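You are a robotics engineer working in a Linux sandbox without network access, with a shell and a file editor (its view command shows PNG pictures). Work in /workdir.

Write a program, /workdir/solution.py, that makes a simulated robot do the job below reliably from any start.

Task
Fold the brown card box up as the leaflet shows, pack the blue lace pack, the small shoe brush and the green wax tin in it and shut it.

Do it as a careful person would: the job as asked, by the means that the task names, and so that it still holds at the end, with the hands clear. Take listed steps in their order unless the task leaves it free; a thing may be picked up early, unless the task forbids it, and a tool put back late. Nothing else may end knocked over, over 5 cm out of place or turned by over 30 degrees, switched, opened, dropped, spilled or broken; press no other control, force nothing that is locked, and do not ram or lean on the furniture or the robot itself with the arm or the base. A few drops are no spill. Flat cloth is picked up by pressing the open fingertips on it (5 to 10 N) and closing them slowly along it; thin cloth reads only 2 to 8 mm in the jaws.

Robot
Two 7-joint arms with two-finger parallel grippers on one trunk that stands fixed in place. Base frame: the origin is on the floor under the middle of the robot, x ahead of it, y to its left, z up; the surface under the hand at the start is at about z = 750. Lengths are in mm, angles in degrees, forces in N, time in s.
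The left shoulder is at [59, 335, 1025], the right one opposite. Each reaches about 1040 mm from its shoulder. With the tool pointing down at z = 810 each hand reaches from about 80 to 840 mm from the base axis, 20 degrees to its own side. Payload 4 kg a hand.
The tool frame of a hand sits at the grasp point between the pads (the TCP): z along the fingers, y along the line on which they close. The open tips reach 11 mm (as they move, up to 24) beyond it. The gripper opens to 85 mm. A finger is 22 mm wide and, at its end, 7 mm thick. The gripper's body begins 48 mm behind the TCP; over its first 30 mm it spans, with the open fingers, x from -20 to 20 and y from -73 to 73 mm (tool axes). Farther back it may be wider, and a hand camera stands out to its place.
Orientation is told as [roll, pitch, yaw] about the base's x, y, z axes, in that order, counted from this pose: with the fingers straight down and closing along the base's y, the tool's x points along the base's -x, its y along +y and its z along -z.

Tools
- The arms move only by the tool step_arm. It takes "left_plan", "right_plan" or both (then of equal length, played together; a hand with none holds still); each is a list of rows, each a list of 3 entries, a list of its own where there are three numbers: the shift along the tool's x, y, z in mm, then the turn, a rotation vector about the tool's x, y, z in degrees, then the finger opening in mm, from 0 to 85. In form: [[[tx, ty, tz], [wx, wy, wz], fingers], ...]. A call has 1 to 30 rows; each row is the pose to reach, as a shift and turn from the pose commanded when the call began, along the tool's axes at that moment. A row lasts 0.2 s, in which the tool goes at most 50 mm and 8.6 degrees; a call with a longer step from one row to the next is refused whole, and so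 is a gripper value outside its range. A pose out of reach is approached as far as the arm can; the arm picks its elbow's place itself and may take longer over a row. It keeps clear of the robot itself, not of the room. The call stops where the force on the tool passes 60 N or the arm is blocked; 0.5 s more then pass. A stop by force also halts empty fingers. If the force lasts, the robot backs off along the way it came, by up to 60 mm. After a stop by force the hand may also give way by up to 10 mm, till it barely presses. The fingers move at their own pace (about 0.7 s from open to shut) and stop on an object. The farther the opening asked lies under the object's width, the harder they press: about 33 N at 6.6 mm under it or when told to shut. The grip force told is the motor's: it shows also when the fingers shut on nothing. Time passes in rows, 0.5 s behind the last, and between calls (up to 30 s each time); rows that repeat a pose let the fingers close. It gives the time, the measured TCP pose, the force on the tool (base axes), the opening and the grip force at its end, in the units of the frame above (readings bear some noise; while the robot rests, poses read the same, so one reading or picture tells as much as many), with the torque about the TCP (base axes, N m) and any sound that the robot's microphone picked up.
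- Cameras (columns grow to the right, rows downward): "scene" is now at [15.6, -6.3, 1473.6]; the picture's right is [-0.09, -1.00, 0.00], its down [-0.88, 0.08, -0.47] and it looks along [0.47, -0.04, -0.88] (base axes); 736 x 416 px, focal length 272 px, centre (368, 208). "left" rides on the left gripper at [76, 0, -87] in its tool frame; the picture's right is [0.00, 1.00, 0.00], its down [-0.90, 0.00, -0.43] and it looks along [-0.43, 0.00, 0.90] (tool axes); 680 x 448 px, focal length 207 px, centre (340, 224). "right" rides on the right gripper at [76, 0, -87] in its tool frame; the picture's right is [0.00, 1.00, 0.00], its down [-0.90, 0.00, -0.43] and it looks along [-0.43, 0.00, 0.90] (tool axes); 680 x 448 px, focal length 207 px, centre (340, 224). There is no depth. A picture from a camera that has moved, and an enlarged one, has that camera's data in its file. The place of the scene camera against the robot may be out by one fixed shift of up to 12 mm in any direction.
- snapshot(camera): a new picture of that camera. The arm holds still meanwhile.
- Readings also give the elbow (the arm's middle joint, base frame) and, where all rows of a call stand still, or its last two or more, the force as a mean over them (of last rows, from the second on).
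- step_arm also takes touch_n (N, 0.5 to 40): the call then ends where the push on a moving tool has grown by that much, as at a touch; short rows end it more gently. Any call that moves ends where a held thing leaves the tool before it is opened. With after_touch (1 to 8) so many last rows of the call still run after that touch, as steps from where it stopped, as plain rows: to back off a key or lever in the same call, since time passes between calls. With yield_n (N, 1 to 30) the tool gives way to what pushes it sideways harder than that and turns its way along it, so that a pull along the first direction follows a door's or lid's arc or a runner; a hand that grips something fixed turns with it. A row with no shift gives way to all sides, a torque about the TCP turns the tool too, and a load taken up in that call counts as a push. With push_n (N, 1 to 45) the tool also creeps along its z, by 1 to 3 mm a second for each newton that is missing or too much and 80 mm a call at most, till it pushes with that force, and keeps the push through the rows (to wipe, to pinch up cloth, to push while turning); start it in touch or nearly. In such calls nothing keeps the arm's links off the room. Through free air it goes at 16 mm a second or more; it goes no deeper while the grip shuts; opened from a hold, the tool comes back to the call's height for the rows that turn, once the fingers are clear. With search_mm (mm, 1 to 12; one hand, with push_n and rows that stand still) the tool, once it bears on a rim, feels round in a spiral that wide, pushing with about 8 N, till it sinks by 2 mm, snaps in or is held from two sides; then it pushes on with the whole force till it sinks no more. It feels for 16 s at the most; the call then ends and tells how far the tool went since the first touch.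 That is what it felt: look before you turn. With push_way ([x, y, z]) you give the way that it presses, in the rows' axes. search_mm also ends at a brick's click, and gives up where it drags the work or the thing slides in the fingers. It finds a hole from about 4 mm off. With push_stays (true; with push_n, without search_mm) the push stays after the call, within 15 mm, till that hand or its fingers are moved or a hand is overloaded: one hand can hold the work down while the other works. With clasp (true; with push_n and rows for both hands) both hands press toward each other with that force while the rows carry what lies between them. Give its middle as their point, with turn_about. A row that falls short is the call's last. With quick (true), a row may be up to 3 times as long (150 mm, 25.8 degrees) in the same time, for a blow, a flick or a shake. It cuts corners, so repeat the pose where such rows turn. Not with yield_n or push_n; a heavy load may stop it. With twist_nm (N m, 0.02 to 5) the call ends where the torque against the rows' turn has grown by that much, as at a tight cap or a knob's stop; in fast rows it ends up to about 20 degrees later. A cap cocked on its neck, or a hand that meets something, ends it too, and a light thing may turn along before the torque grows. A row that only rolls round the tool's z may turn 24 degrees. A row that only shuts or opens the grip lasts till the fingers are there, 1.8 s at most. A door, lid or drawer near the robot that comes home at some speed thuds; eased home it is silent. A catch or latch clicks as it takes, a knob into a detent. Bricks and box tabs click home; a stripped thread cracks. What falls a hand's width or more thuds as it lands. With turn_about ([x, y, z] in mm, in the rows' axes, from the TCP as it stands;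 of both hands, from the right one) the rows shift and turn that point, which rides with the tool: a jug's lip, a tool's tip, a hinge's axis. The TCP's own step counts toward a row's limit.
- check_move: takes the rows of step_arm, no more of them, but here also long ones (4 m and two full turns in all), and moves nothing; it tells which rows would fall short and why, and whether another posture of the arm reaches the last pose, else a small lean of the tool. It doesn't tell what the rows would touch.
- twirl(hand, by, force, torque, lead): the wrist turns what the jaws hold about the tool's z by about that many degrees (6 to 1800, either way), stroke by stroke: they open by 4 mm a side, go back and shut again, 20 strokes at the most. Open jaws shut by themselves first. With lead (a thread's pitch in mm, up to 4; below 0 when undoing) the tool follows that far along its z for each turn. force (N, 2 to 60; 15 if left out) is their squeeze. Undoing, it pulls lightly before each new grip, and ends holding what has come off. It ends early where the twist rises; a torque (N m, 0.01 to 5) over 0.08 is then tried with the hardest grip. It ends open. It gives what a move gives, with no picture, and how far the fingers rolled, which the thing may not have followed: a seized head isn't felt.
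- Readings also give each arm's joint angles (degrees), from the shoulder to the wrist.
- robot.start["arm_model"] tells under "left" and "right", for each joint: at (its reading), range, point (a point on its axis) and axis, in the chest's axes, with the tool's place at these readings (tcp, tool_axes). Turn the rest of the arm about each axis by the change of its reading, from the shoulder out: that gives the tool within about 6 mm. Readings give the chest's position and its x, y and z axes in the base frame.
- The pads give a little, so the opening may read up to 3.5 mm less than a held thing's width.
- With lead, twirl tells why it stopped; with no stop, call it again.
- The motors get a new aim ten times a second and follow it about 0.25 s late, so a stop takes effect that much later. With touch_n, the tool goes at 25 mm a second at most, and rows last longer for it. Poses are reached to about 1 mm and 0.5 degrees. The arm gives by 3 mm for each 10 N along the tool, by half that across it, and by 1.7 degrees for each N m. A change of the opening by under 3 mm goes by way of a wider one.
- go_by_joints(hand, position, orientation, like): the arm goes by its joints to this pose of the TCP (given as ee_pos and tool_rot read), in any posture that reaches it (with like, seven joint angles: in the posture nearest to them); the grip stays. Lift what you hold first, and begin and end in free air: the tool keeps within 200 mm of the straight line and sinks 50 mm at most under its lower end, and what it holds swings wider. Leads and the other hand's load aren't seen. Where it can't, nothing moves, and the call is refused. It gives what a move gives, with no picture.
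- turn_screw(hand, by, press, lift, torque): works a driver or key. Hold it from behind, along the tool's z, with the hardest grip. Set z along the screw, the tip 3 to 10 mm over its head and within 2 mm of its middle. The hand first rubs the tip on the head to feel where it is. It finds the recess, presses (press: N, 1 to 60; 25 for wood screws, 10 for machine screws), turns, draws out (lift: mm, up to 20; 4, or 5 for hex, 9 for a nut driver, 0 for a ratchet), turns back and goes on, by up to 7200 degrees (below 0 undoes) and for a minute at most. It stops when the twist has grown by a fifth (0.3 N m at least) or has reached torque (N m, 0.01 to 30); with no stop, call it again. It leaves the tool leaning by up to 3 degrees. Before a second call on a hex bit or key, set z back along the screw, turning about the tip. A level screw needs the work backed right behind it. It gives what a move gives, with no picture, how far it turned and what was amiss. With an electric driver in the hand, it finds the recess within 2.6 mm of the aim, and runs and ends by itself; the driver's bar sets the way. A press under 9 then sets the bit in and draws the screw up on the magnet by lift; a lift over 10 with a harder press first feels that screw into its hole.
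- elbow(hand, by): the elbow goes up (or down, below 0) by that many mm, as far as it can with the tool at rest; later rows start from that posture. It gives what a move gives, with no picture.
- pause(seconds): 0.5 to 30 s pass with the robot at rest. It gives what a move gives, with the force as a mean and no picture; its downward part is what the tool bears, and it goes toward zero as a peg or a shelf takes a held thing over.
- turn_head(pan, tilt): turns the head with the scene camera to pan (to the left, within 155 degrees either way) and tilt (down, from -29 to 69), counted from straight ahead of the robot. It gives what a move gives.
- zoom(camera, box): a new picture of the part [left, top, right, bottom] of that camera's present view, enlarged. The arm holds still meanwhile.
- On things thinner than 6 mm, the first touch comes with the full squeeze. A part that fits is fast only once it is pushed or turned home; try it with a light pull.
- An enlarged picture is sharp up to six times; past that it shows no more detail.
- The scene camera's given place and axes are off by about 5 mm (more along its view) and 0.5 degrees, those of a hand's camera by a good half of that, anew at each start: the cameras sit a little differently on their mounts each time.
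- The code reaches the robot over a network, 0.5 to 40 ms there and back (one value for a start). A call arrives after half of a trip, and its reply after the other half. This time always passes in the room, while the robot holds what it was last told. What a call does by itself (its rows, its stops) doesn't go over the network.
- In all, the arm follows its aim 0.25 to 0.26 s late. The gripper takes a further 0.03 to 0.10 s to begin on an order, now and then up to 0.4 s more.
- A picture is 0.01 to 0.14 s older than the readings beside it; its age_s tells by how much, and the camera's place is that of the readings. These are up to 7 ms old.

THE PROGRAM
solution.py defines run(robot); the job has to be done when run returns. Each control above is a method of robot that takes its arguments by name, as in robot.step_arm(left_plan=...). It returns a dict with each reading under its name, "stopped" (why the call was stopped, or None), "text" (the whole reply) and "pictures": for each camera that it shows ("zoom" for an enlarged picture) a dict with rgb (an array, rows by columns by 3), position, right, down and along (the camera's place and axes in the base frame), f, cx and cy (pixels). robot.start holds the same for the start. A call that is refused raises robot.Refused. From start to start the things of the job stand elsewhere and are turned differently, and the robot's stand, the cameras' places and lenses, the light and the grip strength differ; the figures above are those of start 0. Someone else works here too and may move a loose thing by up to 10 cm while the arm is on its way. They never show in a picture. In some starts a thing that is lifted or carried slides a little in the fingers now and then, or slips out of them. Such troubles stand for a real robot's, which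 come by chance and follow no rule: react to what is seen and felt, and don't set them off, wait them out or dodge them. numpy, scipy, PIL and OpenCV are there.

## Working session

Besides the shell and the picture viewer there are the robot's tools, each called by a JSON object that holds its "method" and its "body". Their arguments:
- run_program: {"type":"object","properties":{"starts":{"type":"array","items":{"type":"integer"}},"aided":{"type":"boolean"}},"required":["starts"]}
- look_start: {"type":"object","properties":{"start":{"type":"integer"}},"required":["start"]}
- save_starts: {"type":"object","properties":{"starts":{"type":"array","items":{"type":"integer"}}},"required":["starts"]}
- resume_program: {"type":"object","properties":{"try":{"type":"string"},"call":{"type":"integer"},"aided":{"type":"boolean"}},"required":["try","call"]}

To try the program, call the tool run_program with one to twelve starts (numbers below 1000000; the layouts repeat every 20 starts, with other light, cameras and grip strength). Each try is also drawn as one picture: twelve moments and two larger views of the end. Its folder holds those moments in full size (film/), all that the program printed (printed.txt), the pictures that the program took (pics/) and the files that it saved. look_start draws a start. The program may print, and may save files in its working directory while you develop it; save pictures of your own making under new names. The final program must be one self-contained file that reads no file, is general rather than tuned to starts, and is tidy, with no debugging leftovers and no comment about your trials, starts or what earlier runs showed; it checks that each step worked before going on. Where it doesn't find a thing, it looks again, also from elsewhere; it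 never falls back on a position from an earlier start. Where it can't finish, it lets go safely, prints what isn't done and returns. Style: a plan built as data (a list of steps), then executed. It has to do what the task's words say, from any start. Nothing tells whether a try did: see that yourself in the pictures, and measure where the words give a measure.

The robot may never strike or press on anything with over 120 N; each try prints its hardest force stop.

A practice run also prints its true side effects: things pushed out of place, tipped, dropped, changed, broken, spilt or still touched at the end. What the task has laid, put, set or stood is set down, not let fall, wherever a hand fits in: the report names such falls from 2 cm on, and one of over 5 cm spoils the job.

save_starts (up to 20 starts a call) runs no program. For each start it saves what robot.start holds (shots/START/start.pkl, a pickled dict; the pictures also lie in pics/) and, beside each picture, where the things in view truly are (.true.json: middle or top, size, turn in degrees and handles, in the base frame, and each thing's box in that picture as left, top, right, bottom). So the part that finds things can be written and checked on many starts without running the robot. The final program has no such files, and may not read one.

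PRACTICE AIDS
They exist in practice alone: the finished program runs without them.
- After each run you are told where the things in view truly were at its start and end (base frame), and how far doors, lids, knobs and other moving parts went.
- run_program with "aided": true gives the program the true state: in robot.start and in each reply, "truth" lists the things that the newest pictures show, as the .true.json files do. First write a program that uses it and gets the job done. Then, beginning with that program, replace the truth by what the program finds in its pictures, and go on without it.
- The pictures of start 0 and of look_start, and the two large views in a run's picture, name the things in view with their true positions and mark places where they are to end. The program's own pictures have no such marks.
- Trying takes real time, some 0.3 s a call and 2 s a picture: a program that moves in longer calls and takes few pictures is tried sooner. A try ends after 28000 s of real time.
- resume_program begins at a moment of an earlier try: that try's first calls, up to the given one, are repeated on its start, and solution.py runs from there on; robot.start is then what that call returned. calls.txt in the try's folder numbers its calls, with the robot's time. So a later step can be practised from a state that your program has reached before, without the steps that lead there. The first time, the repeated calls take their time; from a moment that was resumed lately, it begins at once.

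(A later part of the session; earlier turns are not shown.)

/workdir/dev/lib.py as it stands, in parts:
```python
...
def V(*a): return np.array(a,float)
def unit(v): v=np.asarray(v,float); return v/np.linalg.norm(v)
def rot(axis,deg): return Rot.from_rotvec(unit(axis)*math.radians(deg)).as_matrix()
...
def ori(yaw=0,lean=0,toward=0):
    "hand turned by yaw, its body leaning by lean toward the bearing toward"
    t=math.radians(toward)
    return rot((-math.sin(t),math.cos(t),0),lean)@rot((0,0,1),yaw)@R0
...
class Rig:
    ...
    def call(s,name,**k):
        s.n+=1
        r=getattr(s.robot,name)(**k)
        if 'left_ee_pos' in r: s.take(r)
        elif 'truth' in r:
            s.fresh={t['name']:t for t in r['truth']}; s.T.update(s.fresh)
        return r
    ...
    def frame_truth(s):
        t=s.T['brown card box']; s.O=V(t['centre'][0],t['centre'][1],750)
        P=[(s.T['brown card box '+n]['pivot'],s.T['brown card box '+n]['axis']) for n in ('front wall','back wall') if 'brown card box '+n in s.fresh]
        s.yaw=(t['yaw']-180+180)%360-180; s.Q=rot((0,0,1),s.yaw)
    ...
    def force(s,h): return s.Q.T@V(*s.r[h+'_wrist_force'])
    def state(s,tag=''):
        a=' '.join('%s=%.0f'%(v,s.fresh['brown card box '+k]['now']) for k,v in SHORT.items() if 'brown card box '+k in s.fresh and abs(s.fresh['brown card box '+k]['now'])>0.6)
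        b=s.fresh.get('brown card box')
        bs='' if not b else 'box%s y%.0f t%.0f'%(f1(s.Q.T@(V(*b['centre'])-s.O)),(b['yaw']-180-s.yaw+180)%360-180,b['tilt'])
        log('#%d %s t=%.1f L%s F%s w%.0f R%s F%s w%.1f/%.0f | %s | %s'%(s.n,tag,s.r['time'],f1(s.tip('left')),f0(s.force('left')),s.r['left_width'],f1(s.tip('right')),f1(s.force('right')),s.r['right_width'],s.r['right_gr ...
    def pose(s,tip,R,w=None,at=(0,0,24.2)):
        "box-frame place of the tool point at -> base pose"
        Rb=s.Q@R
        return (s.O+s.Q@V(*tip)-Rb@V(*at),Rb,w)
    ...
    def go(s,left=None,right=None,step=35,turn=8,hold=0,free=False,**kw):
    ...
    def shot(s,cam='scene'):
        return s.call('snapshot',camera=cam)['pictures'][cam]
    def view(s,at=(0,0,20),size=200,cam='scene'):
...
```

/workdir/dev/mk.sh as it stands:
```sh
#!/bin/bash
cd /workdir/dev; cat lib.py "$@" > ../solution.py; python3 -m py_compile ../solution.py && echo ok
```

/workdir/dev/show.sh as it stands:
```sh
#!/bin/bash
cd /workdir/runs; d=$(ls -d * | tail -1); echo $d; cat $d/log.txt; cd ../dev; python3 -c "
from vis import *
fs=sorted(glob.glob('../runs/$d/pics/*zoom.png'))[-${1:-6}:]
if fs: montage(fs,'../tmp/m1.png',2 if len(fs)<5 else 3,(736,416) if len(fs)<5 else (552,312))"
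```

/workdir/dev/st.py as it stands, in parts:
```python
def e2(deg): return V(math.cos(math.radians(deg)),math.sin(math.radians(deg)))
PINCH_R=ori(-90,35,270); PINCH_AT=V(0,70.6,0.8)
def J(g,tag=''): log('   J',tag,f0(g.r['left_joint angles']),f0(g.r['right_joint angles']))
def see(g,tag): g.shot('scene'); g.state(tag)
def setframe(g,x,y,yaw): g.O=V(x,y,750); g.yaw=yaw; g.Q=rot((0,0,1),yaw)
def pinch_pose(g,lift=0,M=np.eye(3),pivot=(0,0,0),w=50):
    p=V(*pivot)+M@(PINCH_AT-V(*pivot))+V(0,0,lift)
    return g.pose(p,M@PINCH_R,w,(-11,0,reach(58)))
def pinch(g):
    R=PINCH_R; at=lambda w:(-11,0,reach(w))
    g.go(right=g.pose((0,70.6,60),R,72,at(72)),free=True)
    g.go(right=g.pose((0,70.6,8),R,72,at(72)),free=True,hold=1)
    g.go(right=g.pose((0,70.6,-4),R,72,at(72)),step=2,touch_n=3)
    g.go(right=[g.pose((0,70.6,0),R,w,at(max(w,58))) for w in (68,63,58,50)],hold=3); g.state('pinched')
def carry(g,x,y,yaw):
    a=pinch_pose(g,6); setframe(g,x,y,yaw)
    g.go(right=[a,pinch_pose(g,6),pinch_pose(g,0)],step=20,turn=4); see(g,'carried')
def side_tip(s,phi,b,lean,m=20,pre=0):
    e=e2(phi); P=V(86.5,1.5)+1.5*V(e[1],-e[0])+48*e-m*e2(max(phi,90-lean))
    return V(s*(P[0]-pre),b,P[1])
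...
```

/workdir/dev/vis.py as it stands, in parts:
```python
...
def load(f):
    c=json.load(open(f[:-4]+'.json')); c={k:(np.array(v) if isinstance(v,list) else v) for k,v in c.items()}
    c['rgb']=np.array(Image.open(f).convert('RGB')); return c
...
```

```bash
cd /workdir/dev; cat > mock.py <<'E'
"kinematic dry run: reach, joint limits, hand-hand / arm / mast / table clearance"
import numpy as np, pickle, math, sys, copy
from scipy.spatial.transform import Rotation as Rot
from scipy.spatial import cKDTree
R0=np.diag([-1.,1.,-1.])
def rodr(k,t):
    K=np.array([[0,-k[2],k[1]],[k[2],0,-k[0]],[-k[1],k[0],0]]); return np.eye(3)+math.sin(t)*K+(1-math.cos(t))*K@K
class Arm:
    def __init__(s,m):
        s.at=np.radians(m['at']); s.ax=np.array(m['axis']); s.ax/=np.linalg.norm(s.ax,axis=1)[:,None]
        s.pt=np.array(m['point'])+[0,0,1024.8]; s.lim=np.radians(m['range'])
        s.p0=np.array(m['tcp'])+[0,0,1024.8]; s.R0=Rot.from_matrix(np.array(m['tool_axes']).T).as_matrix(); s.q=s.at.copy()
    def fk(s,q):
        R=np.eye(3); t=np.zeros(3); A=[];P=[]
        for i in range(7):
            A.append(R@s.ax[i]); P.append(R@s.pt[i]+t)
            Ri=rodr(s.ax[i],q[i]-s.at[i]); t=t+R@(s.pt[i]-Ri@s.pt[i]); R=R@Ri
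        return R@s.p0+t,R@s.R0,np.array(A),np.array(P)
    def ik(s,p,R,it=25):
        q=s.q.copy(); mid=s.lim.mean(1); half=(s.lim[:,1]-s.lim[:,0])/2
        for k in range(it):
            pp,RR,A,P=s.fk(q)
            e=np.r_[(p-pp)/300,Rot.from_matrix(R@RR.T).as_rotvec()]
            if np.abs(e).max()<3e-4 and k>1: break
            Jm=np.vstack([np.cross(A,pp-P).T/300,A.T])
            u=(q-mid)/half; W=np.ones(7)
            for rep in range(2):
                Jp=(W[:,None]*Jm.T)@np.linalg.inv((Jm*W)@Jm.T+1e-4*np.eye(6))
                dq=Jp@e
                if k<2: dq+=(np.eye(7)-Jp@Jm)@(W*(-0.03*u**7-0.004*(q-s.at)*[0,0,1,0,0,0,0]))
                W=np.where(((q+dq)<s.lim[:,0])|((q+dq)>s.lim[:,1]),0.,W)
            dq*=min(1,0.2/max(1e-9,np.abs(dq).max())); q=np.clip(q+dq,s.lim[:,0],s.lim[:,1])
        s.q=q; pp,RR,A,P=s.fk(q); s.P=P
        return pp,RR
def boxpts(lo,hi,d=9):
    g=[np.linspace(a,b,max(2,int(round((b-a)/d))+1)) for a,b in zip(lo,hi)]
    P=np.stack(np.meshgrid(*g,indexing='ij'),-1).reshape(-1,3)
    return P[(np.isclose(P,lo)|np.isclose(P,hi)).any(1)]
def cyl(r,z0,z1,d=12):
    return np.array([(r*math.cos(t),r*math.sin(t),z) for z in np.arange(z0,z1+1,d) for t in np.linspace(0,6.283,20,endpoint=False)])
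BODY=np.vstack([cyl(37.5,-150,-100),cyl(46,-310,-160),boxpts((-57,-16,-120),(-35,16,-82)),boxpts((62,-15,-118),(100,15,-84)),boxpts((38,-47,-185),(80,47,-140)),boxpts((-20,-20,-85),(20,20,-48)),boxpts((-14,-42,-100),(14,42,-75))])
def reach(w): return 11+math.sqrt(57.5**2-(37-(85-w)/2)**2)-44
_c={}
def hand(w):
    w=int(round(w))
    if w not in _c:
        z=reach(w); h=w/2; k=np.interp(w,[0,40,85],[61,65,73]); kz=np.interp(w,[0,40,85],[-62,-73,-90]); L=[BODY]
        for sg in (1,-1):
            P=[boxpts((-11,h,z-38),(11,h+6.5,z),6),boxpts((-7,h+6.5,z-38),(7,h+13,z-8),6),boxpts((-14,h,z-52),(14,h+28,z-42),8)]
            P+=[np.array([(x,(h+28)*(1-t)+k*t,(z-46)*(1-t)+kz*t) for t in np.linspace(0,1,6) for x in (-16,0,16)])]
            L+=[p*[1,sg,1] for p in P]
        _c[w]=np.vstack(L)
    return _c[w]
def segd(P,a,b):
    d=b-a; t=np.clip((P-a)@d/(d@d),0,1); return np.linalg.norm(P-a-t[:,None]*d,axis=1).min()
class Refused(Exception): pass
class Mock:
    Refused=Refused
    def __init__(s,n=0,out=print):
        s.start=pickle.load(open('/workdir/shots/%d/start.pkl'%n,'rb')); s.arm={h:Arm(s.start['arm_model'][h]) for h in ('left','right')}
        s.cmd={h:s.arm[h].fk(s.arm[h].q)[:2] for h in s.arm}; s.pose=dict(s.cmd); s.w={h:85. for h in s.arm}; s.t=0; s.n=0; s.out=out; s.worst={}; s.tag=''; s.bad=0
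        for h in s.arm: s.arm[h].ik(*s.cmd[h])
    def reply(s):
        r={'time':s.t,'stopped':None,'text':'','pictures':dict(s.start['pictures'],zoom=s.start['pictures']['scene'])}
        for h in s.arm:
            p,R=s.pose[h]; r.update({h+'_ee_pos':p.tolist(),h+'_tool_rot':Rot.from_matrix(R@R0.T).as_euler('xyz',degrees=True).tolist(),h+'_wrist_force':[0,0,0],h+'_moment':[0,0,0],h+'_width':s.w[h],h+'_grasp_force':0,h+'_joint angles':np.degrees(s.arm[h].q).tolist()})
        return r
    def note(s,k,v): s.worst[k]=min(s.worst.get(k,1e9),v)
    def flush(s,tag):
        W=s.worst; lim={'hh':12,'arm':25,'mast':20,'tab':4,'Lj':3,'Rj':3,'Lw':0,'Rw':0,'Lreach':-1,'Rreach':-1,'leaf':10}
        bad=[k for k in W if W[k]<lim[k]]; s.bad+=bool(bad)
        s.out('%-14s t=%3.0f %s %s'%(tag,s.t,' '.join('%s=%.0f'%kv for kv in W.items() if kv[1]<lim[kv[0]]+45 and not (kv[0].endswith('reach') and kv[1]>-1)),('BAD '+','.join(bad)+' L'+str(np.degrees(s.arm['left'].q).round().astype(int).tolist())+' R'+str(np.degrees(s.arm['right'].q).round().astype(int).tolist())) if bad else '')); s.worst={}
    def check(s):
        C={}
        for h in s.arm:
            p,R=s.pose[h]; C[h]=p+hand(s.w[h])@R.T; A=s.arm[h]; H=h[0].upper()
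            s.note(H+'j',np.degrees(np.minimum(A.q-A.lim[:,0],A.lim[:,1]-A.q).min()))
            s.note('tab',(p+BODY@R.T)[:,2].min()-750)
            s.note('mast',min(segd(np.vstack([C[h]]),np.array([0,0,700.]),np.array([0,0,1500.]))-35,segd(np.linspace(A.P[3],A.P[5],12),np.array([0,0,700.]),np.array([0,0,1500.]))-35-48))
            if hasattr(s,'foot'): Q=C[h][C[h][:,2]<1030]; s.note('leaf',((s.foot+0.73*(Q[:,2]-750)-Q[:,0])*0.81).min() if len(Q) else 999)
        s.note('hh',cKDTree(C['left']).query(C['right'][::2])[0].min()-3)
        L,Rr=s.arm['left'].P,s.arm['right'].P
        for P,Q,c in ((L,Rr,C['right']),(Rr,L,C['left'])):
            s.note('arm',min(segd(c,P[3],P[5])-50,segd(np.linspace(Q[3],Q[5],10),P[3],P[5])-100))
    def step_arm(s,left_plan=None,right_plan=None,**kw):
        plans={h:p for h,p in (('left',left_plan),('right',right_plan)) if p}; base=dict(s.cmd)
        for i in range(len(next(iter(plans.values())))):
            for h,pl in plans.items():
                t,w,o=pl[i]; p0,Rb=base[h]; p=p0+Rb@np.array(t); R=Rb@Rot.from_rotvec(np.radians(w)).as_matrix()
                assert np.linalg.norm(p-s.cmd[h][0])<50.01 and np.degrees(Rot.from_matrix(R@s.cmd[h][1].T).magnitude())<(24.01 if np.linalg.norm(w[:2])<1e-6 else 8.61),(h,i)
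                s.cmd[h]=(p,R); s.w[h]=o; pp,RR=s.arm[h].ik(p,R)
                s.note(h[0].upper()+'reach',-max(np.linalg.norm(pp-p),np.degrees(Rot.from_matrix(R@RR.T).magnitude())))
                s.pose[h]=(p,R)
            s.t+=.2; s.check()
        s.t+=.5; return s.reply()
    def pause(s,seconds): s.t+=seconds; return s.reply()
    def snapshot(s,camera): return s.reply()
    def zoom(s,**k): return s.reply()
    def turn_head(s,**k): return s.reply()
E
cat > /tmp/r.py <<'E'
import sys,os; sys.path.insert(0,'/workdir/dev'); os.chdir('/tmp')
from mock import *
exec(open('/workdir/dev/lib.py').read())
m=Mock(0)
def feas(h,tip,R):
    A=m.arm[h]; A.q=A.at.copy(); p0,R0_=A.fk(A.q)[:2]; p=V(*tip)-R[:,2]*24.2
    rv=Rot.from_matrix(R0_.T@R).as_rotvec()
    for t in np.linspace(0,1,12)[1:]: pp,RR=A.ik(p0+(p-p0)*t,R0_@Rot.from_rotvec(rv*t).as_matrix())
    return np.linalg.norm(pp-p),np.degrees(A.q).round().astype(int).tolist()
for x0 in (330,390,440):
  for y0 in (-180,-100):
    print(x0,y0)
    for lam,psi in ((0,0),(15,0),(30,0),(35,40),(40,55),(45,60)):
        e,q=feas('left',(x0+135,y0+50,765),ori(30,lam,psi)); print('   ',lam,psi,'eff %.0f'%np.degrees(np.arctan(np.tan(np.radians(lam))*np.cos(np.radians(psi)))),'%.0f'%e,q)
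E
python3 /tmp/r.py
```

```text
330 -180
    0 0 eff 0 0 [42, 56, -14, 66, 14, 59, 93]
    15 0 eff 15 0 [37, 66, -18, 46, 6, 79, 102]
    30 0 eff 30 0 [38, 86, -20, 5, 0, 112, 106]
    35 40 eff 28 0 [21, 68, -27, 57, -9, 69, 120]
    40 55 eff 26 0 [13, 65, -31, 71, -14, 53, 130]
    45 60 eff 27 0 [9, 67, -35, 75, -18, 48, 137]
330 -100
    0 0 eff 0 0 [35, 50, -14, 81, 14, 51, 96]
    15 0 eff 15 0 [29, 59, -18, 64, 6, 70, 107]
    30 0 eff 30 0 [28, 71, -20, 42, 1, 93, 112]
    35 40 eff 28 0 [13, 63, -27, 68, -9, 65, 127]
    40 55 eff 26 0 [5, 62, -31, 79, -15, 53, 137]
    45 60 eff 27 0 [0, 64, -35, 83, -18, 49, 144]
390 -180
    0 0 eff 0 0 [39, 62, -14, 53, 14, 66, 98]
    15 0 eff 15 0 [37, 76, -17, 23, 7, 93, 107]
    30 0 eff 30 27 [40, 82, 47, 14, -63, 109, 116]
    35 40 eff 28 0 [22, 75, -26, 36, -8, 82, 120]
    40 55 eff 26 0 [15, 71, -30, 55, -13, 64, 129]
    45 60 eff 27 0 [10, 71, -33, 60, -16, 59, 136]
390 -100
    0 0 eff 0 0 [32, 55, -14, 70, 14, 57, 102]
    15 0 eff 15 0 [29, 66, -17, 48, 7, 80, 110]
    30 0 eff 30 2 [31, 85, -5, 7, -12, 113, 116]
    35 40 eff 28 0 [14, 70, -26, 51, -8, 77, 127]
    40 55 eff 26 0 [6, 67, -30, 64, -13, 63, 136]
    45 60 eff 27 0 [2, 68, -33, 68, -16, 59, 142]
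440 -180
    0 0 eff 0 0 [38, 68, -14, 38, 13, 74, 103]
    15 0 eff 15 15 [45, 85, 97, 16, -104, 107, 119]
    30 0 eff 30 53 [43, 80, 56, 26, -69, 104, 125]
    35 40 eff 28 6 [34, 89, 98, 14, -129, 108, 124]
    40 55 eff 26 0 [17, 77, -29, 36, -12, 76, 128]
    45 60 eff 27 0 [13, 77, -31, 43, -15, 70, 134]
440 -100
    0 0 eff 0 0 [31, 60, -14, 58, 14, 64, 106]
    15 0 eff 15 0 [29, 74, -17, 27, 7, 92, 114]
    30 0 eff 30 31 [35, 78, 37, 24, -48, 105, 127]
    35 40 eff 28 0 [16, 78, -25, 30, -7, 90, 126]
    40 55 eff 26 0 [8, 73, -29, 48, -12, 73, 134]
    45 60 eff 27 0 [4, 73, -31, 53, -15, 69, 140]
```

```bash
cd /workdir/dev; python3 - <<'E'
s=open('lib.py').read()
s=s.replace("""    def state(s,tag=''):
""","""    def state(s,tag=''):
        if hasattr(s.robot,'flush'): return s.robot.flush(tag)
""")
open('lib.py','w').write(s)
s=open('st.py').read()
i=s.index('def side_tip')
s=s[:i]+'''def frame(z,x):
    z=unit(z); x=unit(V(*x)-z*(V(*x)@z)); return np.column_stack([x,np.cross(z,x),z])
def ramp(s,lean,skew,cam=(-1,0,0)):
    "finger whose narrow face is a ramp leaning out by lean; body skewed toward +b"
    e=e2(lean); k=e2(skew); u=V(s*e[1]*k[0],k[1],e[0]*k[0]); n=V(-s*e[0],0,e[1])
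    sg=np.sign(n@V(*cam)); return frame(-u,n*sg),(11*sg,0,24.2)
def side_tip(s,phi,b,lean,m=18,pre=0):
    e=e2(phi); P=V(86.5,1.5)+1.5*V(e[1],-e[0])+48*e-m*e2(max(phi,90-lean))
    return V(s*(P[0]-pre),b,P[1])
def park(g,h):
    return g.pose((0,240,170),ori(0,15,90),0) if h=='left' else g.pose((0,-220,260),ori(-90,15,270),0)
def raise_side(g,s,pivot_a):
    lean=27; R,at=ramp(s,lean,32 if s>0 else 8); piv=V(-s*pivot_a,0,0); b=52
    t0=math.degrees(math.asin(33/(145+pivot_a)))
    def both(phi,t,out=0,pre=0,up=0,lift=0,side=0):
        M=rot((0,1,0),-s*t)
        p=piv+M@(side_tip(s,phi,b,lean,pre=pre)+V(s*out,side,0)-piv)+V(0,0,up)
        return g.pose(p,R,0,at),pinch_pose(g,lift,M,piv)
    l,r=both(0,t0,out=20,up=90,side=60); g.go(left=l,right=r,free=True)
    g.go(left=[both(0,t0,out=16,up=30)[0],both(0,t0,out=14)[0],both(0,t0,out=2)[0]],step=20,hold=1); see(g,'under')
    for chunk in ((4,8,12,16,20),(25,30,35,40,45),(52,60,68,76,84,92,100)):
        P=[both(phi,t0*max(0,1-phi/38),pre=3,lift=-6*min(1,phi/45)) for phi in chunk]
        g.go(left=[p[0] for p in P],right=[p[1] for p in P]); see(g,'phi%d'%chunk[-1])
    J(g); g.view((0,0,20),350)
    g.go(left=[both(phi,0)[0] for phi in (80,60,45)]+[both(45,0,out=18)[0],both(45,0,out=28,up=90,side=40)[0],park(g,'left')],step=25)
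    g.go(right=pinch_pose(g,0)); see(g,'rest')
'''
open('st.py','w').write(s)
E
cat > e2.py <<'E'
def run(robot,x0=400,y0=-150):
    g=Rig(robot); g.shot('scene')
    if hasattr(robot,'flush'): setframe(g,478,-141,-11)
    else: g.frame_truth()
    pinch(g); carry(g,x0,y0,0); g.go(left=park(g,'left'))
    raise_side(g,1,134.5)
    raise_side(g,-1,88)
E
cat > dry.py <<'E'
import sys,os; sys.path.insert(0,'/workdir/dev'); os.chdir('/tmp')
from mock import Mock
ns={}; exec(open('/workdir/solution.py').read(),ns)
for a in sys.argv[1:]:
    x0,y0,foot=map(float,a.split(',')); print('==',a)
    m=Mock(0); m.foot=foot; ns['run'](m,x0,y0)
E
./mk.sh st.py e2.py; python3 dry.py 380,-150,550 430,-180,635
```

```text
ok
== 380,-150,550
pinched        t=  8 Lj=11 tab=43 leaf=11 Rj=31 
carried        t= 10 Lj=11 leaf=25 Rj=17 
under          t= 16 Lj=13 tab=46 leaf=-21 Rj=11 BAD leaf L[9, 71, -37, 59, -6, 63, 150] R[-19, 51, -47, 134, -7, -8, 88]
phi20          t= 17 Lj=25 tab=46 leaf=-8 Rj=11 BAD leaf L[8, 71, -38, 61, -5, 61, 150] R[-19, 52, -45, 131, -7, -4, 88]
phi45          t= 19 Lj=25 tab=45 leaf=-5 Rj=15 hh=56 BAD leaf L[7, 70, -40, 64, -4, 59, 149] R[-19, 54, -44, 128, -7, 0, 88]
phi100         t= 21 Lj=27 tab=45 leaf=10 Rj=17 hh=25 
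rest           t= 26 Lj=27 tab=45 leaf=-12 Rj=17 hh=37 BAD leaf L[-12, 21, -49, 112, 5, 46, 143] R[-19, 53, -45, 128, -7, 1, 88]
under          t= 30 Lj=17 mast=-8 Rj=20 BAD mast L[76, 41, -13, 119, 77, 35, 26] R[-19, 52, -44, 121, -9, 16, 85]
phi20          t= 31 Lj=26 mast=26 Rj=20 
phi45          t= 33 Lj=27 tab=45 mast=29 Rj=17 hh=56 
phi100         t= 35 Lj=27 tab=45 mast=41 Rj=17 hh=25 
rest           t= 40 Lj=19 tab=45 mast=-3 Rj=17 hh=38 BAD mast L[-13, 22, -50, 112, 6, 46, 143] R[-19, 53, -45, 128, -7, 1, 87]
== 430,-180,635
pinched        t=  8 Lj=11 tab=43 Rj=31 
carried        t= 10 Lj=11 Rj=25 
under          t= 16 Lj=14 tab=46 leaf=8 Rj=19 BAD leaf L[15, 79, -36, 37, -5, 75, 148] R[-25, 51, -46, 126, -4, 3, 92]
phi20          t= 17 Lj=27 tab=46 leaf=20 Rj=19 
phi45          t= 19 Lj=27 tab=45 leaf=24 Rj=23 hh=56 
phi100         t= 21 Lj=28 tab=45 leaf=39 Rj=25 hh=25 
rest           t= 25 Lj=28 tab=45 leaf=16 Rj=25 hh=37 
under          t= 30 Lj=24 mast=41 Rj=29 
phi20          t= 31 Lj=33 mast=55 Rj=28 
phi45          t= 33 Lj=34 tab=45 mast=59 Rj=25 hh=56 
phi100         t= 35 Lj=34 tab=45 Rj=25 hh=25 
rest           t= 39 Lj=27 tab=45 mast=46 Rj=25 hh=38 
```

```bash
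cd /workdir/dev; sed -i 's/x0=400,y0=-150/x0=430,y0=-150/' e2.py; ./mk.sh st.py e2.py
```

```text
ok
```

{"method": "run_program", "body": {"starts": [0], "aided": true}}

```text
start 0: the program crashed; ended at 8 s after 5 calls; force stops 0; side effects: kit box is still touched; picture: runs/018_start0/film.png
truly, at the start (base frame, mm): brown card box middle [478.0, -141.0, 751.0], turned 169.0 degrees; blue lace pack middle [572.0, 273.0, 759.0], turned 110.0 degrees; brown card box inside top [478.0, -143.0, 753.0], turned 169.0 degrees; small shoe brush middle [479.0, 139.0, 760.0], turned -42.0 degrees; green wax tin middle [315.0, 201.0, 760.0], turned 30.0 degrees; brown card box back wall middle [460.0, -240.0, 751.0], turned to -0.0 degrees (shut 90.0, open 0.0); brown card box left side middle [587.0, -162.0, 751.0], turned to 0.0 degrees (shut 90.0, open 0.0); brown card box left back ear middle [568.0, -260.0, 751.0], turned to 0.0 degrees (shut 90.0, open 0.0); brown card box front wall middle [497.0, -42.0, 751.0], turned to -0.0 degrees (shut 90.0, open 0.0); brown card box right side middle [370.0, -120.0, 751.0], turned to 0.0 degrees (shut 90.0, open 0.0); brown card box left front ear middle [606.0, -61.0, 751.0], turned to -0.0 degrees (shut 90.0, open 0.0); brown card box lid middle [442.0, -334.0, 751.0], turned to 0.0 degrees (shut 90.0, open 0.0); brown card box right back ear middle [351.0, -219.0, 751.0], turned to 0.0 degrees (shut 90.0, open 0.0); brown card box left lid wing middle [540.0, -355.0, 751.0], turned to 0.0 degrees (shut 90.0, open 0.0); brown card box wall top middle [502.0, -15.0, 751.0], turned to -0.0 degrees (shut 90.0, open 0.0); brown card box inner wall middle [507.0, 11.0, 751.0], turned to 0.0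 degrees (shut 90.0, open 0.0)
truly, at the end (base frame, mm): brown card box middle [479.0, -140.0, 751.0], turned 169.0 degrees; blue lace pack middle [572.0, 273.0, 759.0], turned 110.0 degrees; brown card box inside top [479.0, -142.0, 753.0], turned 169.0 degrees; small shoe brush middle [479.0, 139.0, 760.0], turned -42.0 degrees; green wax tin middle [315.0, 201.0, 760.0], turned 30.0 degrees; brown card box front wall middle [498.0, -41.0, 752.0], turned to 0.0 degrees (shut 90.0, open 0.0); brown card box wall top middle [503.0, -14.0, 752.0], turned to -0.0 degrees (shut 90.0, open 0.0); brown card box inner wall middle [509.0, 12.0, 752.0], turned to -0.0 degrees (shut 90.0, open 0.0); brown card box right front ear middle [390.0, -18.0, 752.0], turned to 0.0 degrees (shut 90.0, open 0.0); brown card box left front ear middle [607.0, -60.0, 752.0], turned to 0.0 degrees (shut 90.0, open 0.0); brown card box right side middle [370.0, -119.0, 751.0], turned to 0.0 degrees (shut 90.0, open 0.0); brown card box left side middle [588.0, -161.0, 752.0], turned to 0.0 degrees (shut 90.0, open 0.0); brown card box back wall middle [460.0, -239.0, 751.0], turned to -0.0 degrees (shut 90.0, open 0.0); brown card box right back ear middle [351.0, -217.0, 752.0], turned to 0.0 degrees (shut 90.0, open 0.0); brown card box left back ear middle [568.0, -259.0, 752.0], turned to -0.0 degrees (shut 90.0, open 0.0); brown card box lid middle [441.0, -333.0, 751.0], turned to 0.0 degrees (shut 90.0, open 0.0)
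truly, parts that move: brown card box back wall turns from 90 (shut) to 0 (open) degrees: -0 at the start, -0 to -0 on the way, -0 at the end; brown card box left side turns from 90 (shut) to 0 (open) degrees: 0 at the start, 0 to 0 on the way, 0 at the end; brown card box left back ear turns from 90 (shut) to 0 (open) degrees: 0 at the start, 0 to 0 on the way, -0 at the end; brown card box front wall turns from 90 (shut) to 0 (open) degrees: -0 at the start, -0 to -0 on the way, 0 at the end; brown card box right side turns from 90 (shut) to 0 (open) degrees: 0 at the start, 0 to 0 on the way, 0 at the end; brown card box left front ear turns from 90 (shut) to 0 (open) degrees: -0 at the start, -0 to -0 on the way, 0 at the end; brown card box lid turns from 90 (shut) to 0 (open) degrees: 0 at the start, 0 to 0 on the way, 0 at the end; brown card box right back ear turns from 90 (shut) to 0 (open) degrees: 0 at the start, 0 to 0 on the way, 0 at the end
Traceback (most recent call last):
  File "solution.py", line 164, in run
    pinch(g); carry(g,x0,y0,0); g.go(left=park(g,'left'))
    ~~~~~^^^
  File "solution.py", line 130, in pinch
    g.go(right=[g.pose((0,70.6,0),R,w,at(max(w,58))) for w in (68,63,58,50)],hold=3); g.state('pinched')
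                                                                                      ~~~~~~~^^^^^^^^^^^
  File "solution.py", line 53, in state
    if hasattr(s.robot,'flush'): return s.robot.flush(tag)
                                        ~~~~~~~~~~~~~^^^^^
TypeError: Robot.__getattr__.<locals>.call() takes 0 positional arguments but 1 was given
```

```bash
/workdir/dev/show.sh
```

```text
018_start0
   stopped: row 6 (right hand): the force on the tool changed
```

View /workdir/tmp/m1.png

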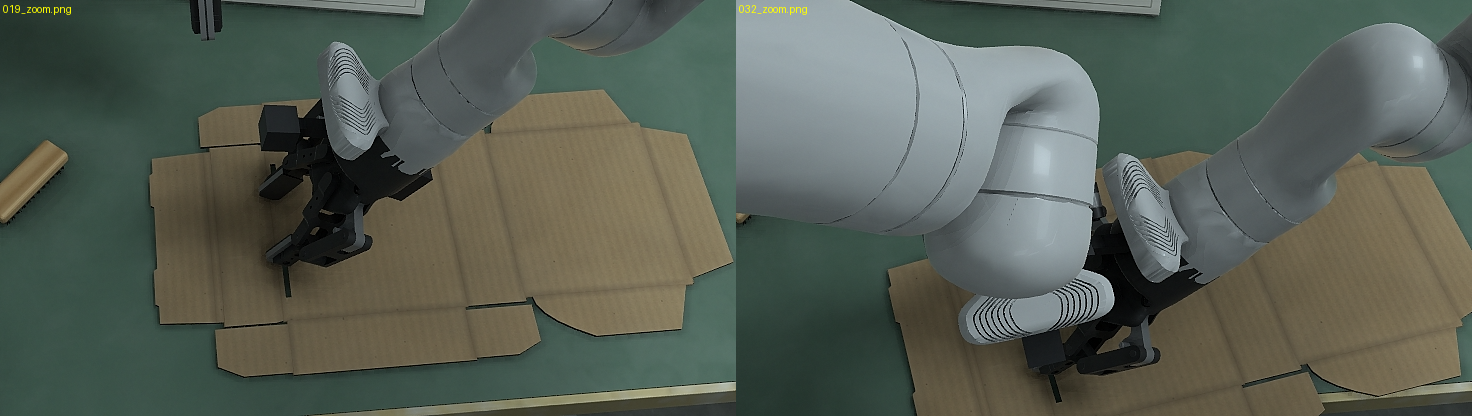

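```bash
cd /workdir/dev; sed -i "s/hasattr(s.robot,'flush')/type(s.robot).__name__=='Mock'/" lib.py; sed -i "s/hasattr(robot,'flush')/type(robot).__name__=='Mock'/" e2.py; sed -i 's#^cd /workdir/runs;#rm -f /workdir/tmp/m1.png; cd /workdir/runs;#' show.sh; ./mk.sh st.py e2.py
```

```text
ok
```

{"method": "run_program", "body": {"starts": [0], "aided": true}}

```text
start 0: the program ran to its end; ended at 41 s after 35 calls; force stops 0; side effects: kit box is still touched; picture: runs/019_start0/film.png
truly, at the start (base frame, mm): brown card box middle [478.0, -141.0, 751.0], turned 169.0 degrees; blue lace pack middle [572.0, 273.0, 759.0], turned 110.0 degrees; brown card box inside top [478.0, -143.0, 753.0], turned 169.0 degrees; small shoe brush middle [479.0, 139.0, 760.0], turned -42.0 degrees; green wax tin middle [315.0, 201.0, 760.0], turned 30.0 degrees; brown card box back wall middle [460.0, -240.0, 751.0], turned to -0.0 degrees (shut 90.0, open 0.0); brown card box left side middle [587.0, -162.0, 751.0], turned to 0.0 degrees (shut 90.0, open 0.0); brown card box left back ear middle [568.0, -260.0, 751.0], turned to 0.0 degrees (shut 90.0, open 0.0); brown card box front wall middle [497.0, -42.0, 751.0], turned to -0.0 degrees (shut 90.0, open 0.0); brown card box right side middle [370.0, -120.0, 751.0], turned to 0.0 degrees (shut 90.0, open 0.0); brown card box left front ear middle [606.0, -61.0, 751.0], turned to -0.0 degrees (shut 90.0, open 0.0); brown card box lid middle [442.0, -334.0, 751.0], turned to 0.0 degrees (shut 90.0, open 0.0); brown card box right back ear middle [351.0, -219.0, 751.0], turned to 0.0 degrees (shut 90.0, open 0.0); brown card box left lid wing middle [540.0, -355.0, 751.0], turned to 0.0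 degrees (shut 90.0, open 0.0); brown card box wall top middle [502.0, -15.0, 751.0], turned to -0.0 degrees (shut 90.0, open 0.0); brown card box inner wall middle [507.0, 11.0, 751.0], turned to 0.0 degrees (shut 90.0, open 0.0)
truly, at the end (base frame, mm): brown card box middle [430.0, -148.0, 752.0], turned 180.0 degrees; blue lace pack middle [572.0, 273.0, 759.0], turned 110.0 degrees; brown card box inside top [430.0, -150.0, 754.0], turned 180.0 degrees; small shoe brush middle [479.0, 139.0, 760.0], turned -42.0 degrees; green wax tin middle [315.0, 201.0, 760.0], turned 30.0 degrees; brown card box front wall middle [430.0, -47.0, 752.0], turned to 0.6 degrees (shut 90.0, open 0.0); brown card box wall top middle [430.0, -20.0, 753.0], turned to -0.0 degrees (shut 90.0, open 0.0); brown card box inner wall middle [430.0, 7.0, 753.0], turned to -0.0 degrees (shut 90.0, open 0.0); brown card box left front ear middle [533.0, -46.0, 769.0], turned to 0.1 degrees (shut 90.0, open 0.0); brown card box right front ear middle [327.0, -46.0, 770.0], turned to 0.2 degrees (shut 90.0, open 0.0); brown card box left side middle [533.0, -148.0, 770.0], turned to 46.9 degrees (shut 90.0, open 0.0); brown card box right side middle [326.0, -148.0, 770.0], turned to 45.6 degrees (shut 90.0, open 0.0); brown card box back wall middle [430.0, -249.0, 752.0], turned to -0.2 degrees (shut 90.0, open 0.0); brown card box left back ear middle [533.0, -249.0, 769.0], turned to -0.0 degrees (shut 90.0, open 0.0); brown card box right back ear middle [327.0, -248.0, 770.0], turned to 0.0 degrees (shut 90.0, open 0.0); brown card box lid middle [430.0, -345.0, 752.0], turned to 0.1 degrees (shut 90.0, open 0.0)
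truly, parts that move: brown card box back wall turns from 90 (shut) to 0 (open) degrees: -0 at the start, -0.5 to 1.3 on the way, -0.2 at the end; brown card box left side turns from 90 (shut) to 0 (open) degrees: 0 at the start, 0 to 96.9 on the way, 46.9 at the end; brown card box left back ear turns from 90 (shut) to 0 (open) degrees: 0 at the start, 0 to 0 on the way, -0 at the end; brown card box front wall turns from 90 (shut) to 0 (open) degrees: -0 at the start, -0 to 0.6 on the way, 0.6 at the end; brown card box right side turns from 90 (shut) to 0 (open) degrees: 0 at the start, 0 to 95.1 on the way, 45.6 at the end; brown card box left front ear turns from 90 (shut) to 0 (open) degrees: -0 at the start, -0 to 0.1 on the way, 0.1 at the end; brown card box lid turns from 90 (shut) to 0 (open) degrees: 0 at the start, 0 to 0.1 on the way, 0.1 at the end; brown card box right back ear turns from 90 (shut) to 0 (open) degrees: 0 at the start, 0 to 0 on the way, 0 at the end
```

```bash
/workdir/dev/show.sh
```

```text
019_start0
   stopped: row 5 (right hand): the force on the tool changed
#5 pinched t=8.4 L[-85.1 402.2 227.7] F[-1 -1 0] w85 R[1.0 82.0 3.0] F[0.8 -1.0 3.9] w58.3/32 |  | box[0.8 1.2 2.0] y0 t0
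#7 carried t=10.1 L[41.3 420.1 227.6] F[-1 0 0] w85 R[-0.2 82.7 3.1] F[-0.9 -0.6 -0.9] w58.3/32 |  | box[0.0 2.0 2.0] y0 t0
#11 under t=16.3 L[138.8 52.4 10.5] F[0 0 -0] w0 R[-1.2 82.7 19.4] F[0.7 0.2 -0.5] w58.3/31 |  | box[-1.0 2.0 17.0] y0 t7
#13 phi20 t=17.8 L[133.0 53.0 8.1] F[4 -1 -0] w0 R[-1.5 83.8 9.7] F[-3.3 0.2 3.8] w58.3/32 | BW=1 SF=15 SN=3 | box[-1.0 3.0 8.0] y0 t4
#15 phi45 t=19.4 L[122.9 52.4 13.6] F[4 -2 -2] w0 R[-1.5 83.6 3.0] F[-4.8 0.0 16.7] w58.3/32 | SF=44 SN=1 | box[-1.0 3.0 2.0] y0 t0
#17 phi100 t=21.3 L[93.0 52.5 26.9] F[5 -1 -0] w0 R[-1.5 83.6 2.7] F[-3.8 -0.4 16.1] w58.3/32 | SF=97 SN=1 | box[-1.0 3.0 2.0] y0 t0
   J  [10 69 -33 59 -11 64 152] [-19 55 -44 120 -6 9 88]
#22 rest t=26.3 L[0.8 239.6 169.4] F[-0 -1 0] w0 R[-0.1 82.2 3.2] F[-0.9 0.1 0.0] w58.3/32 | SF=47 SN=1 | box[0.0 1.0 2.0] y0 t0
#25 under t=31.1 L[-138.2 52.9 8.9] F[-0 0 0] w0 R[1.7 82.8 16.0] F[-0.3 0.0 0.4] w58.3/32 | BW=1 SF=47 SN=1 | box[2.0 2.0 15.0] y0 t8
#27 phi20 t=32.6 L[-131.7 52.1 8.1] F[-3 0 -1] w0 R[2.5 82.4 8.8] F[2.6 -0.3 5.9] w58.3/31 | SF=47 SN=14 | box[2.0 1.0 8.0] y0 t4
#29 phi45 t=34.2 L[-122.8 52.6 12.9] F[-6 1 -2] w0 R[3.3 82.7 2.6] F[3.4 0.0 10.5] w58.3/32 | SF=47 SN=41 | box[3.0 2.0 2.0] y0 t0
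#31 phi100 t=36.1 L[-91.3 51.4 27.1] F[-4 -1 2] w0 R[3.6 82.4 2.6] F[5.3 -1.1 11.3] w58.3/32 | SF=47 SN=95 | box[4.0 1.0 2.0] y0 t0
   J  [85 40 20 115 46 14 67] [-19 54 -43 119 -5 10 87]
#35 rest t=41.3 L[-0.7 238.9 169.8] F[0 -1 -1] w0 R[-0.1 82.8 3.3] F[-0.5 0.2 -0.1] w58.3/32 | SF=47 SN=46 | box[0.0 2.0 2.0] y0 t0
```

View /workdir/tmp/m1.png

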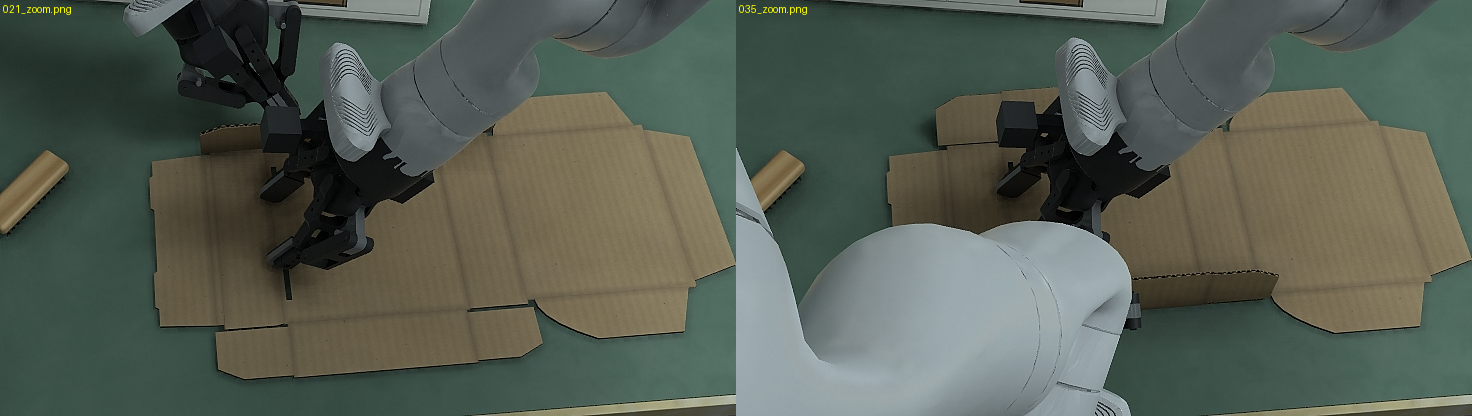

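```bash
cd /workdir/dev; cat >> st.py <<'E'
TIP=V(0,0,24.2)
CORN=np.array([(x,y,0) for x in (-11,11) for y in (-6.5,6.5)]+[(x,y,-8) for x in (-7,7) for y in (-13,13)],float)
def bear(g,P,n,R,gap=0):
    "pose of the shut finger that bears on the plane through P with outward normal n"
    n=unit(n); return g.pose(V(*P)+n*(gap+(-(CORN@R.T)@n).max()),R,0)
def unpinch(g):
    at=lambda w:(-11,0,reach(w))
    g.go(right=[g.pose((0,70.6,0.8),PINCH_R,66,at(60)),g.pose((0,70.6,1.5),PINCH_R,66,at(66)),g.pose((0,70.6,1.5),PINCH_R,66,at(66)),g.pose((0,68,12),PINCH_R,66,at(66))],step=4)
def press(g,h,at,R,depth=8):
    up=V(0,0,1); P=V(at[0],at[1],3)
    g.go(**{h:[bear(g,P,up,R,14),bear(g,P,up,R,4)]},hold=2,free=True)
    g.go(**{h:bear(g,P,up,R,-depth)},step=4); g.holder=bear(g,P,up,R,2)
def overfold(g,s,hold):
    R,at=ramp(s,22,30 if s>0 else 12); b=38
    def on(phi,gap=0,up=0,side=0):
        e=e2(phi); n=V(s*e[1],0,-e[0]); r=np.interp(phi,[90,135],[22,31])
        return bear(g,V(s*(86.5+r*e[0]),b+side,1.5+r*e[1]+up)+1.5*n,n,R,gap)
    g.go(left=[on(90,44,90,40),on(90,40,25),on(90,38)],free=True)
    g.go(left=[on(90)]+[on(p) for p in (100,110,120,128,134,138)],step=9); see(g,'over')
    g.call('pause',seconds=hold); see(g,'held')
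    g.go(left=[on(p) for p in (120,105,90)]+[on(90,22),on(90,26,80),park(g,'left')],step=20); see(g,'rest')
def ear(g,h,s,t,phi,top,hold,yaw):
    e=e2(phi); er=V(s*e[0],0,e[1]); ni=V(-s*e[1],0,e[0]); B=V(0,t,0); rho=43 if t>0 else 38
    R=ori(yaw,90-phi,0 if s>0 else 180)
    def on(eps,gap=0,up=0):
        c=e2(eps); o=B*c[1]-ni*c[0]
        return bear(g,V(s*86.5,74*t,1.5)+(16+up)*er+rho*(B*c[0]+ni*c[1])+1.5*o,o,R,gap)
    g.go(**{h:[on(0,14,75),on(0,12)]},free=True)
    g.go(**{h:[on(x) for x in np.linspace(0,top,15)]}); see(g,'ear')
    if hold: g.call('pause',seconds=hold)
    g.go(**{h:[on(x) for x in np.linspace(top,62,6)[1:]]+[on(62,4,75)]}); see(g,'rest')
E
cat > e2.py <<'E'
def run(robot,x0=430,y0=-150):
    g=Rig(robot); g.shot('scene'); setframe(g,x0,y0,0)
    if type(robot).__name__=='Mock':
        g.go(right=pinch_pose(g),left=park(g,'left')); g.state('pre')
    else: g.w['right']=50; g.w['left']=0
    unpinch(g); see(g,'free')
    g.go(right=g.pose((0,10,30),PINCH_R,0)); press(g,'right',(0,-35),PINCH_R); see(g,'press')
    overfold(g,1,10); overfold(g,-1,4)
    ear(g,'left',-1,1,74,160,0,0); g.go(left=g.pose((0,130,100),ori(0),0))
    ear(g,'left',1,1,78,160,4,0); g.view((0,0,20),350)
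    g.go(left=park(g,'left'),right=[g.holder,g.pose((0,-60,100),PINCH_R,0),g.pose((0,-150,130),ori(-60),0)]); see(g,'swap')
    H=ori(0,18,90); g.go(left=g.pose((0,25,100),H,0)); press(g,'left',(0,22),H); see(g,'press')
    ear(g,'right',-1,-1,74,160,2,-20); g.go(right=g.pose((0,-130,100),ori(-20),0))
    ear(g,'right',1,-1,78,160,8,-20); 
    g.go(left=[g.holder,g.pose((0,25,100),H,0),park(g,'left')],right=park(g,'right')); see(g,'done'); g.view((0,0,20),350)
E
./mk.sh st.py e2.py; python3 dry.py 430,-150,635  400,-150,550
```

```text
ok
== 430,-150,635
pre            t=  3 Lj=13 Rj=26 
free           t=  5 Lj=24 Rj=26 
press          t=  8 Lj=24 tab=49 Rj=25 
over           t= 14 Lj=25 tab=49 leaf=34 Rj=25 
held           t= 24  
rest           t= 29 Lj=28 tab=49 leaf=46 Rj=25 
over           t= 34 Lj=24 tab=49 Rj=25 
held           t= 38  
rest           t= 43 Lj=28 tab=49 Rj=25 
ear            t= 49 Lj=30 tab=49 Rj=25 hh=42 
rest           t= 51 Lj=37 tab=49 Rj=25 hh=49 
ear            t= 58 Lj=27 tab=49 Rj=25 hh=36 
rest           t= 64 Lj=34 tab=49 Rj=25 hh=43 
swap           t= 67 Lj=36 Rj=25 
press          t= 71 Lj=40 Rj=33 
ear            t= 77 Rreach=-32 Rj=0 hh=25 BAD Rreach,Rj L[24, 54, -34, 92, 28, 30, 114] R[-16, 63, -83, 140, 92, 74, 35]
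rest           t= 81 Rj=0 hh=29 BAD Rj L[24, 54, -34, 92, 28, 30, 114] R[-38, 52, -100, 143, 75, 70, 53]
ear            t= 88 Rj=12 hh=23 
rest           t= 98 Rj=27 hh=29 
done           t=100 Lj=37 Rj=28 
== 400,-150,550
pre            t=  3 Lj=13 Rj=20 
free           t=  5 Lj=24 Rj=20 
press          t=  8 Lj=24 tab=49 Rj=19 
over           t= 14 Lj=25 tab=49 leaf=-11 Rj=19 BAD leaf L[9, 64, -40, 74, -2, 51, 146] R[-39, 54, -44, 126, -2, 15, 99]
held           t= 24  
rest           t= 29 Lj=29 tab=49 leaf=2 Rj=19 BAD leaf L[-11, 23, -47, 109, 6, 47, 144] R[-39, 54, -44, 126, -2, 15, 99]
over           t= 34 Lj=22 tab=49 mast=52 Rj=19 
held           t= 38  
rest           t= 43 Lj=27 tab=49 Rj=19 
ear            t= 49 Lj=27 tab=49 Rj=19 hh=42 
rest           t= 51 Lj=34 tab=49 Rj=19 hh=49 
ear            t= 58 Lj=32 tab=49 leaf=26 Rj=19 hh=36 
rest           t= 64 Lj=38 tab=49 Rj=19 hh=43 
swap           t= 67 Lj=37 Rj=19 
press          t= 71 Lj=38 Rj=28 
ear            t= 77 Rreach=-64 Rj=0 hh=25 BAD Rreach,Rj L[26, 52, -32, 96, 29, 26, 110] R[-12, 62, -83, 144, 91, 74, 27]
rest           t= 81 Rreach=-17 Rj=1 hh=29 BAD Rreach,Rj L[26, 52, -32, 96, 29, 26, 110] R[-43, 28, -87, 144, 65, 42, 65]
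ear            t= 88 leaf=23 Rj=7 hh=23 
rest           t= 98 Rj=36 hh=29 
done           t=100 Lj=37 Rj=38 
```

```bash
cd /workdir/dev; python3 - <<'E'
s=open('st.py').read()
s=s.replace("R=ori(yaw,90-phi,0 if s>0 else 180)","R=ori(yaw,6,0)").replace("(16+up)*er","(21+up)*er").replace("[on(0,14,75),on(0,12)]","[on(0,24,70),on(0,20)]")
open('st.py','w').write(s)
E
./mk.sh st.py e2.py; python3 dry.py  400,-160,550 | tail -6; tail -3 ../runs/019_start0/calls.txt
```

```text
ok
press          t= 71 Lj=38 Rj=28 
ear            t= 77 Rj=5 hh=5 BAD hh L[28, 52, -32, 95, 27, 27, 111] R[-9, 37, -44, 126, 37, 38, 99]
rest           t= 81 Rj=16 hh=5 BAD hh L[28, 52, -32, 95, 27, 27, 111] R[-33, 25, -58, 128, 25, 47, 118]
ear            t= 88 leaf=19 Rj=20 hh=15 
rest           t= 98 Rj=39 hh=24 
done           t=101 Lj=37 Rj=43 
33 40.6 s step_arm
34 41.3 s step_arm
35 41.3 s snapshot
```

{"method": "resume_program", "body": {"try": "019_start0", "call": 35, "aided": true}}

```text
start 0: the program ran to its end; ended at 145 s after 57 calls; force stops 0; side effects: none; picture: runs/020_start0/film.png
truly, at the start (base frame, mm): brown card box middle [478.0, -141.0, 751.0], turned 169.0 degrees; blue lace pack middle [572.0, 273.0, 759.0], turned 110.0 degrees; brown card box inside top [478.0, -143.0, 753.0], turned 169.0 degrees; small shoe brush middle [479.0, 139.0, 760.0], turned -42.0 degrees; green wax tin middle [315.0, 201.0, 760.0], turned 30.0 degrees; brown card box back wall middle [460.0, -240.0, 751.0], turned to -0.0 degrees (shut 90.0, open 0.0); brown card box left side middle [587.0, -162.0, 751.0], turned to 0.0 degrees (shut 90.0, open 0.0); brown card box left back ear middle [568.0, -260.0, 751.0], turned to 0.0 degrees (shut 90.0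, open 0.0); brown card box front wall middle [497.0, -42.0, 751.0], turned to -0.0 degrees (shut 90.0, open 0.0); brown card box right side middle [370.0, -120.0, 751.0], turned to 0.0 degrees (shut 90.0, open 0.0); brown card box left front ear middle [606.0, -61.0, 751.0], turned to -0.0 degrees (shut 90.0, open 0.0); brown card box lid middle [442.0, -334.0, 751.0], turned to 0.0 degrees (shut 90.0, open 0.0); brown card box right back ear middle [351.0, -219.0, 751.0], turned to 0.0 degrees (shut 90.0, open 0.0); brown card box left lid wing middle [540.0, -355.0, 751.0], turned to 0.0 degrees (shut 90.0, open 0.0); brown card box wall top middle [502.0, -15.0, 751.0], turned to -0.0 degrees (shut 90.0, open 0.0); brown card box inner wall middle [507.0, 11.0, 751.0], turned to 0.0 degrees (shut 90.0, open 0.0)
truly, at the end (base frame, mm): brown card box middle [433.0, -149.0, 751.0], turned 179.0 degrees; blue lace pack middle [572.0, 273.0, 759.0], turned 110.0 degrees; brown card box inside top [433.0, -150.0, 753.0], turned 179.0 degrees; small shoe brush middle [479.0, 139.0, 760.0], turned -42.0 degrees; green wax tin middle [315.0, 201.0, 760.0], turned 30.0 degrees; brown card box inner wall middle [435.0, 6.0, 752.0], turned to -0.0 degrees (shut 90.0, open 0.0); brown card box wall top middle [435.0, -20.0, 752.0], turned to -0.0 degrees (shut 90.0, open 0.0); brown card box right front ear middle [366.0, -70.0, 785.0], turned to 81.5 degrees (shut 90.0, open 0.0); brown card box front wall middle [434.0, -48.0, 752.0], turned to 0.2 degrees (shut 90.0, open 0.0); brown card box left front ear middle [501.0, -76.0, 784.0], turned to 89.4 degrees (shut 90.0, open 0.0); brown card box lid middle [431.0, -345.0, 751.0], turned to -0.0 degrees (shut 90.0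, open 0.0); brown card box lid flap middle [430.0, -436.0, 752.0], turned to 0.0 degrees (shut 90.0, open 0.0); brown card box left lid wing middle [531.0, -349.0, 752.0], turned to 0.5 degrees (shut 90.0, open 0.0); brown card box right lid wing middle [331.0, -347.0, 752.0], turned to 0.3 degrees (shut 90.0, open 0.0); brown card box right back ear middle [362.0, -222.0, 784.0], turned to 87.8 degrees (shut 90.0, open 0.0); brown card box left back ear middle [501.0, -223.0, 783.0], turned to 89.3 degrees (shut 90.0, open 0.0)
truly, parts that move: brown card box back wall turns from 90 (shut) to 0 (open) degrees: -0 at the start, -0.5 to 1.3 on the way, 0 at the end; brown card box left side turns from 90 (shut) to 0 (open) degrees: 0 at the start, 0 to 129.8 on the way, 71.3 at the end; brown card box left back ear turns from 90 (shut) to 0 (open) degrees: 0 at the start, 0 to 151.9 on the way, 89.3 at the end; brown card box front wall turns from 90 (shut) to 0 (open) degrees: -0 at the start, -0 to 0.6 on the way, 0.2 at the end; brown card box right side turns from 90 (shut) to 0 (open) degrees: 0 at the start, 0 to 130.1 on the way, 68.2 at the end; brown card box left front ear turns from 90 (shut) to 0 (open) degrees: -0 at the start, -0.1 to 153.8 on the way, 89.4 at the end; brown card box lid turns from 90 (shut) to 0 (open) degrees: 0 at the start, -0.2 to 0.1 on the way, -0 at the end; brown card box right back ear turns from 90 (shut) to 0 (open) degrees: 0 at the start, 0 to 158.1 on the way, 87.8 at the end
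```

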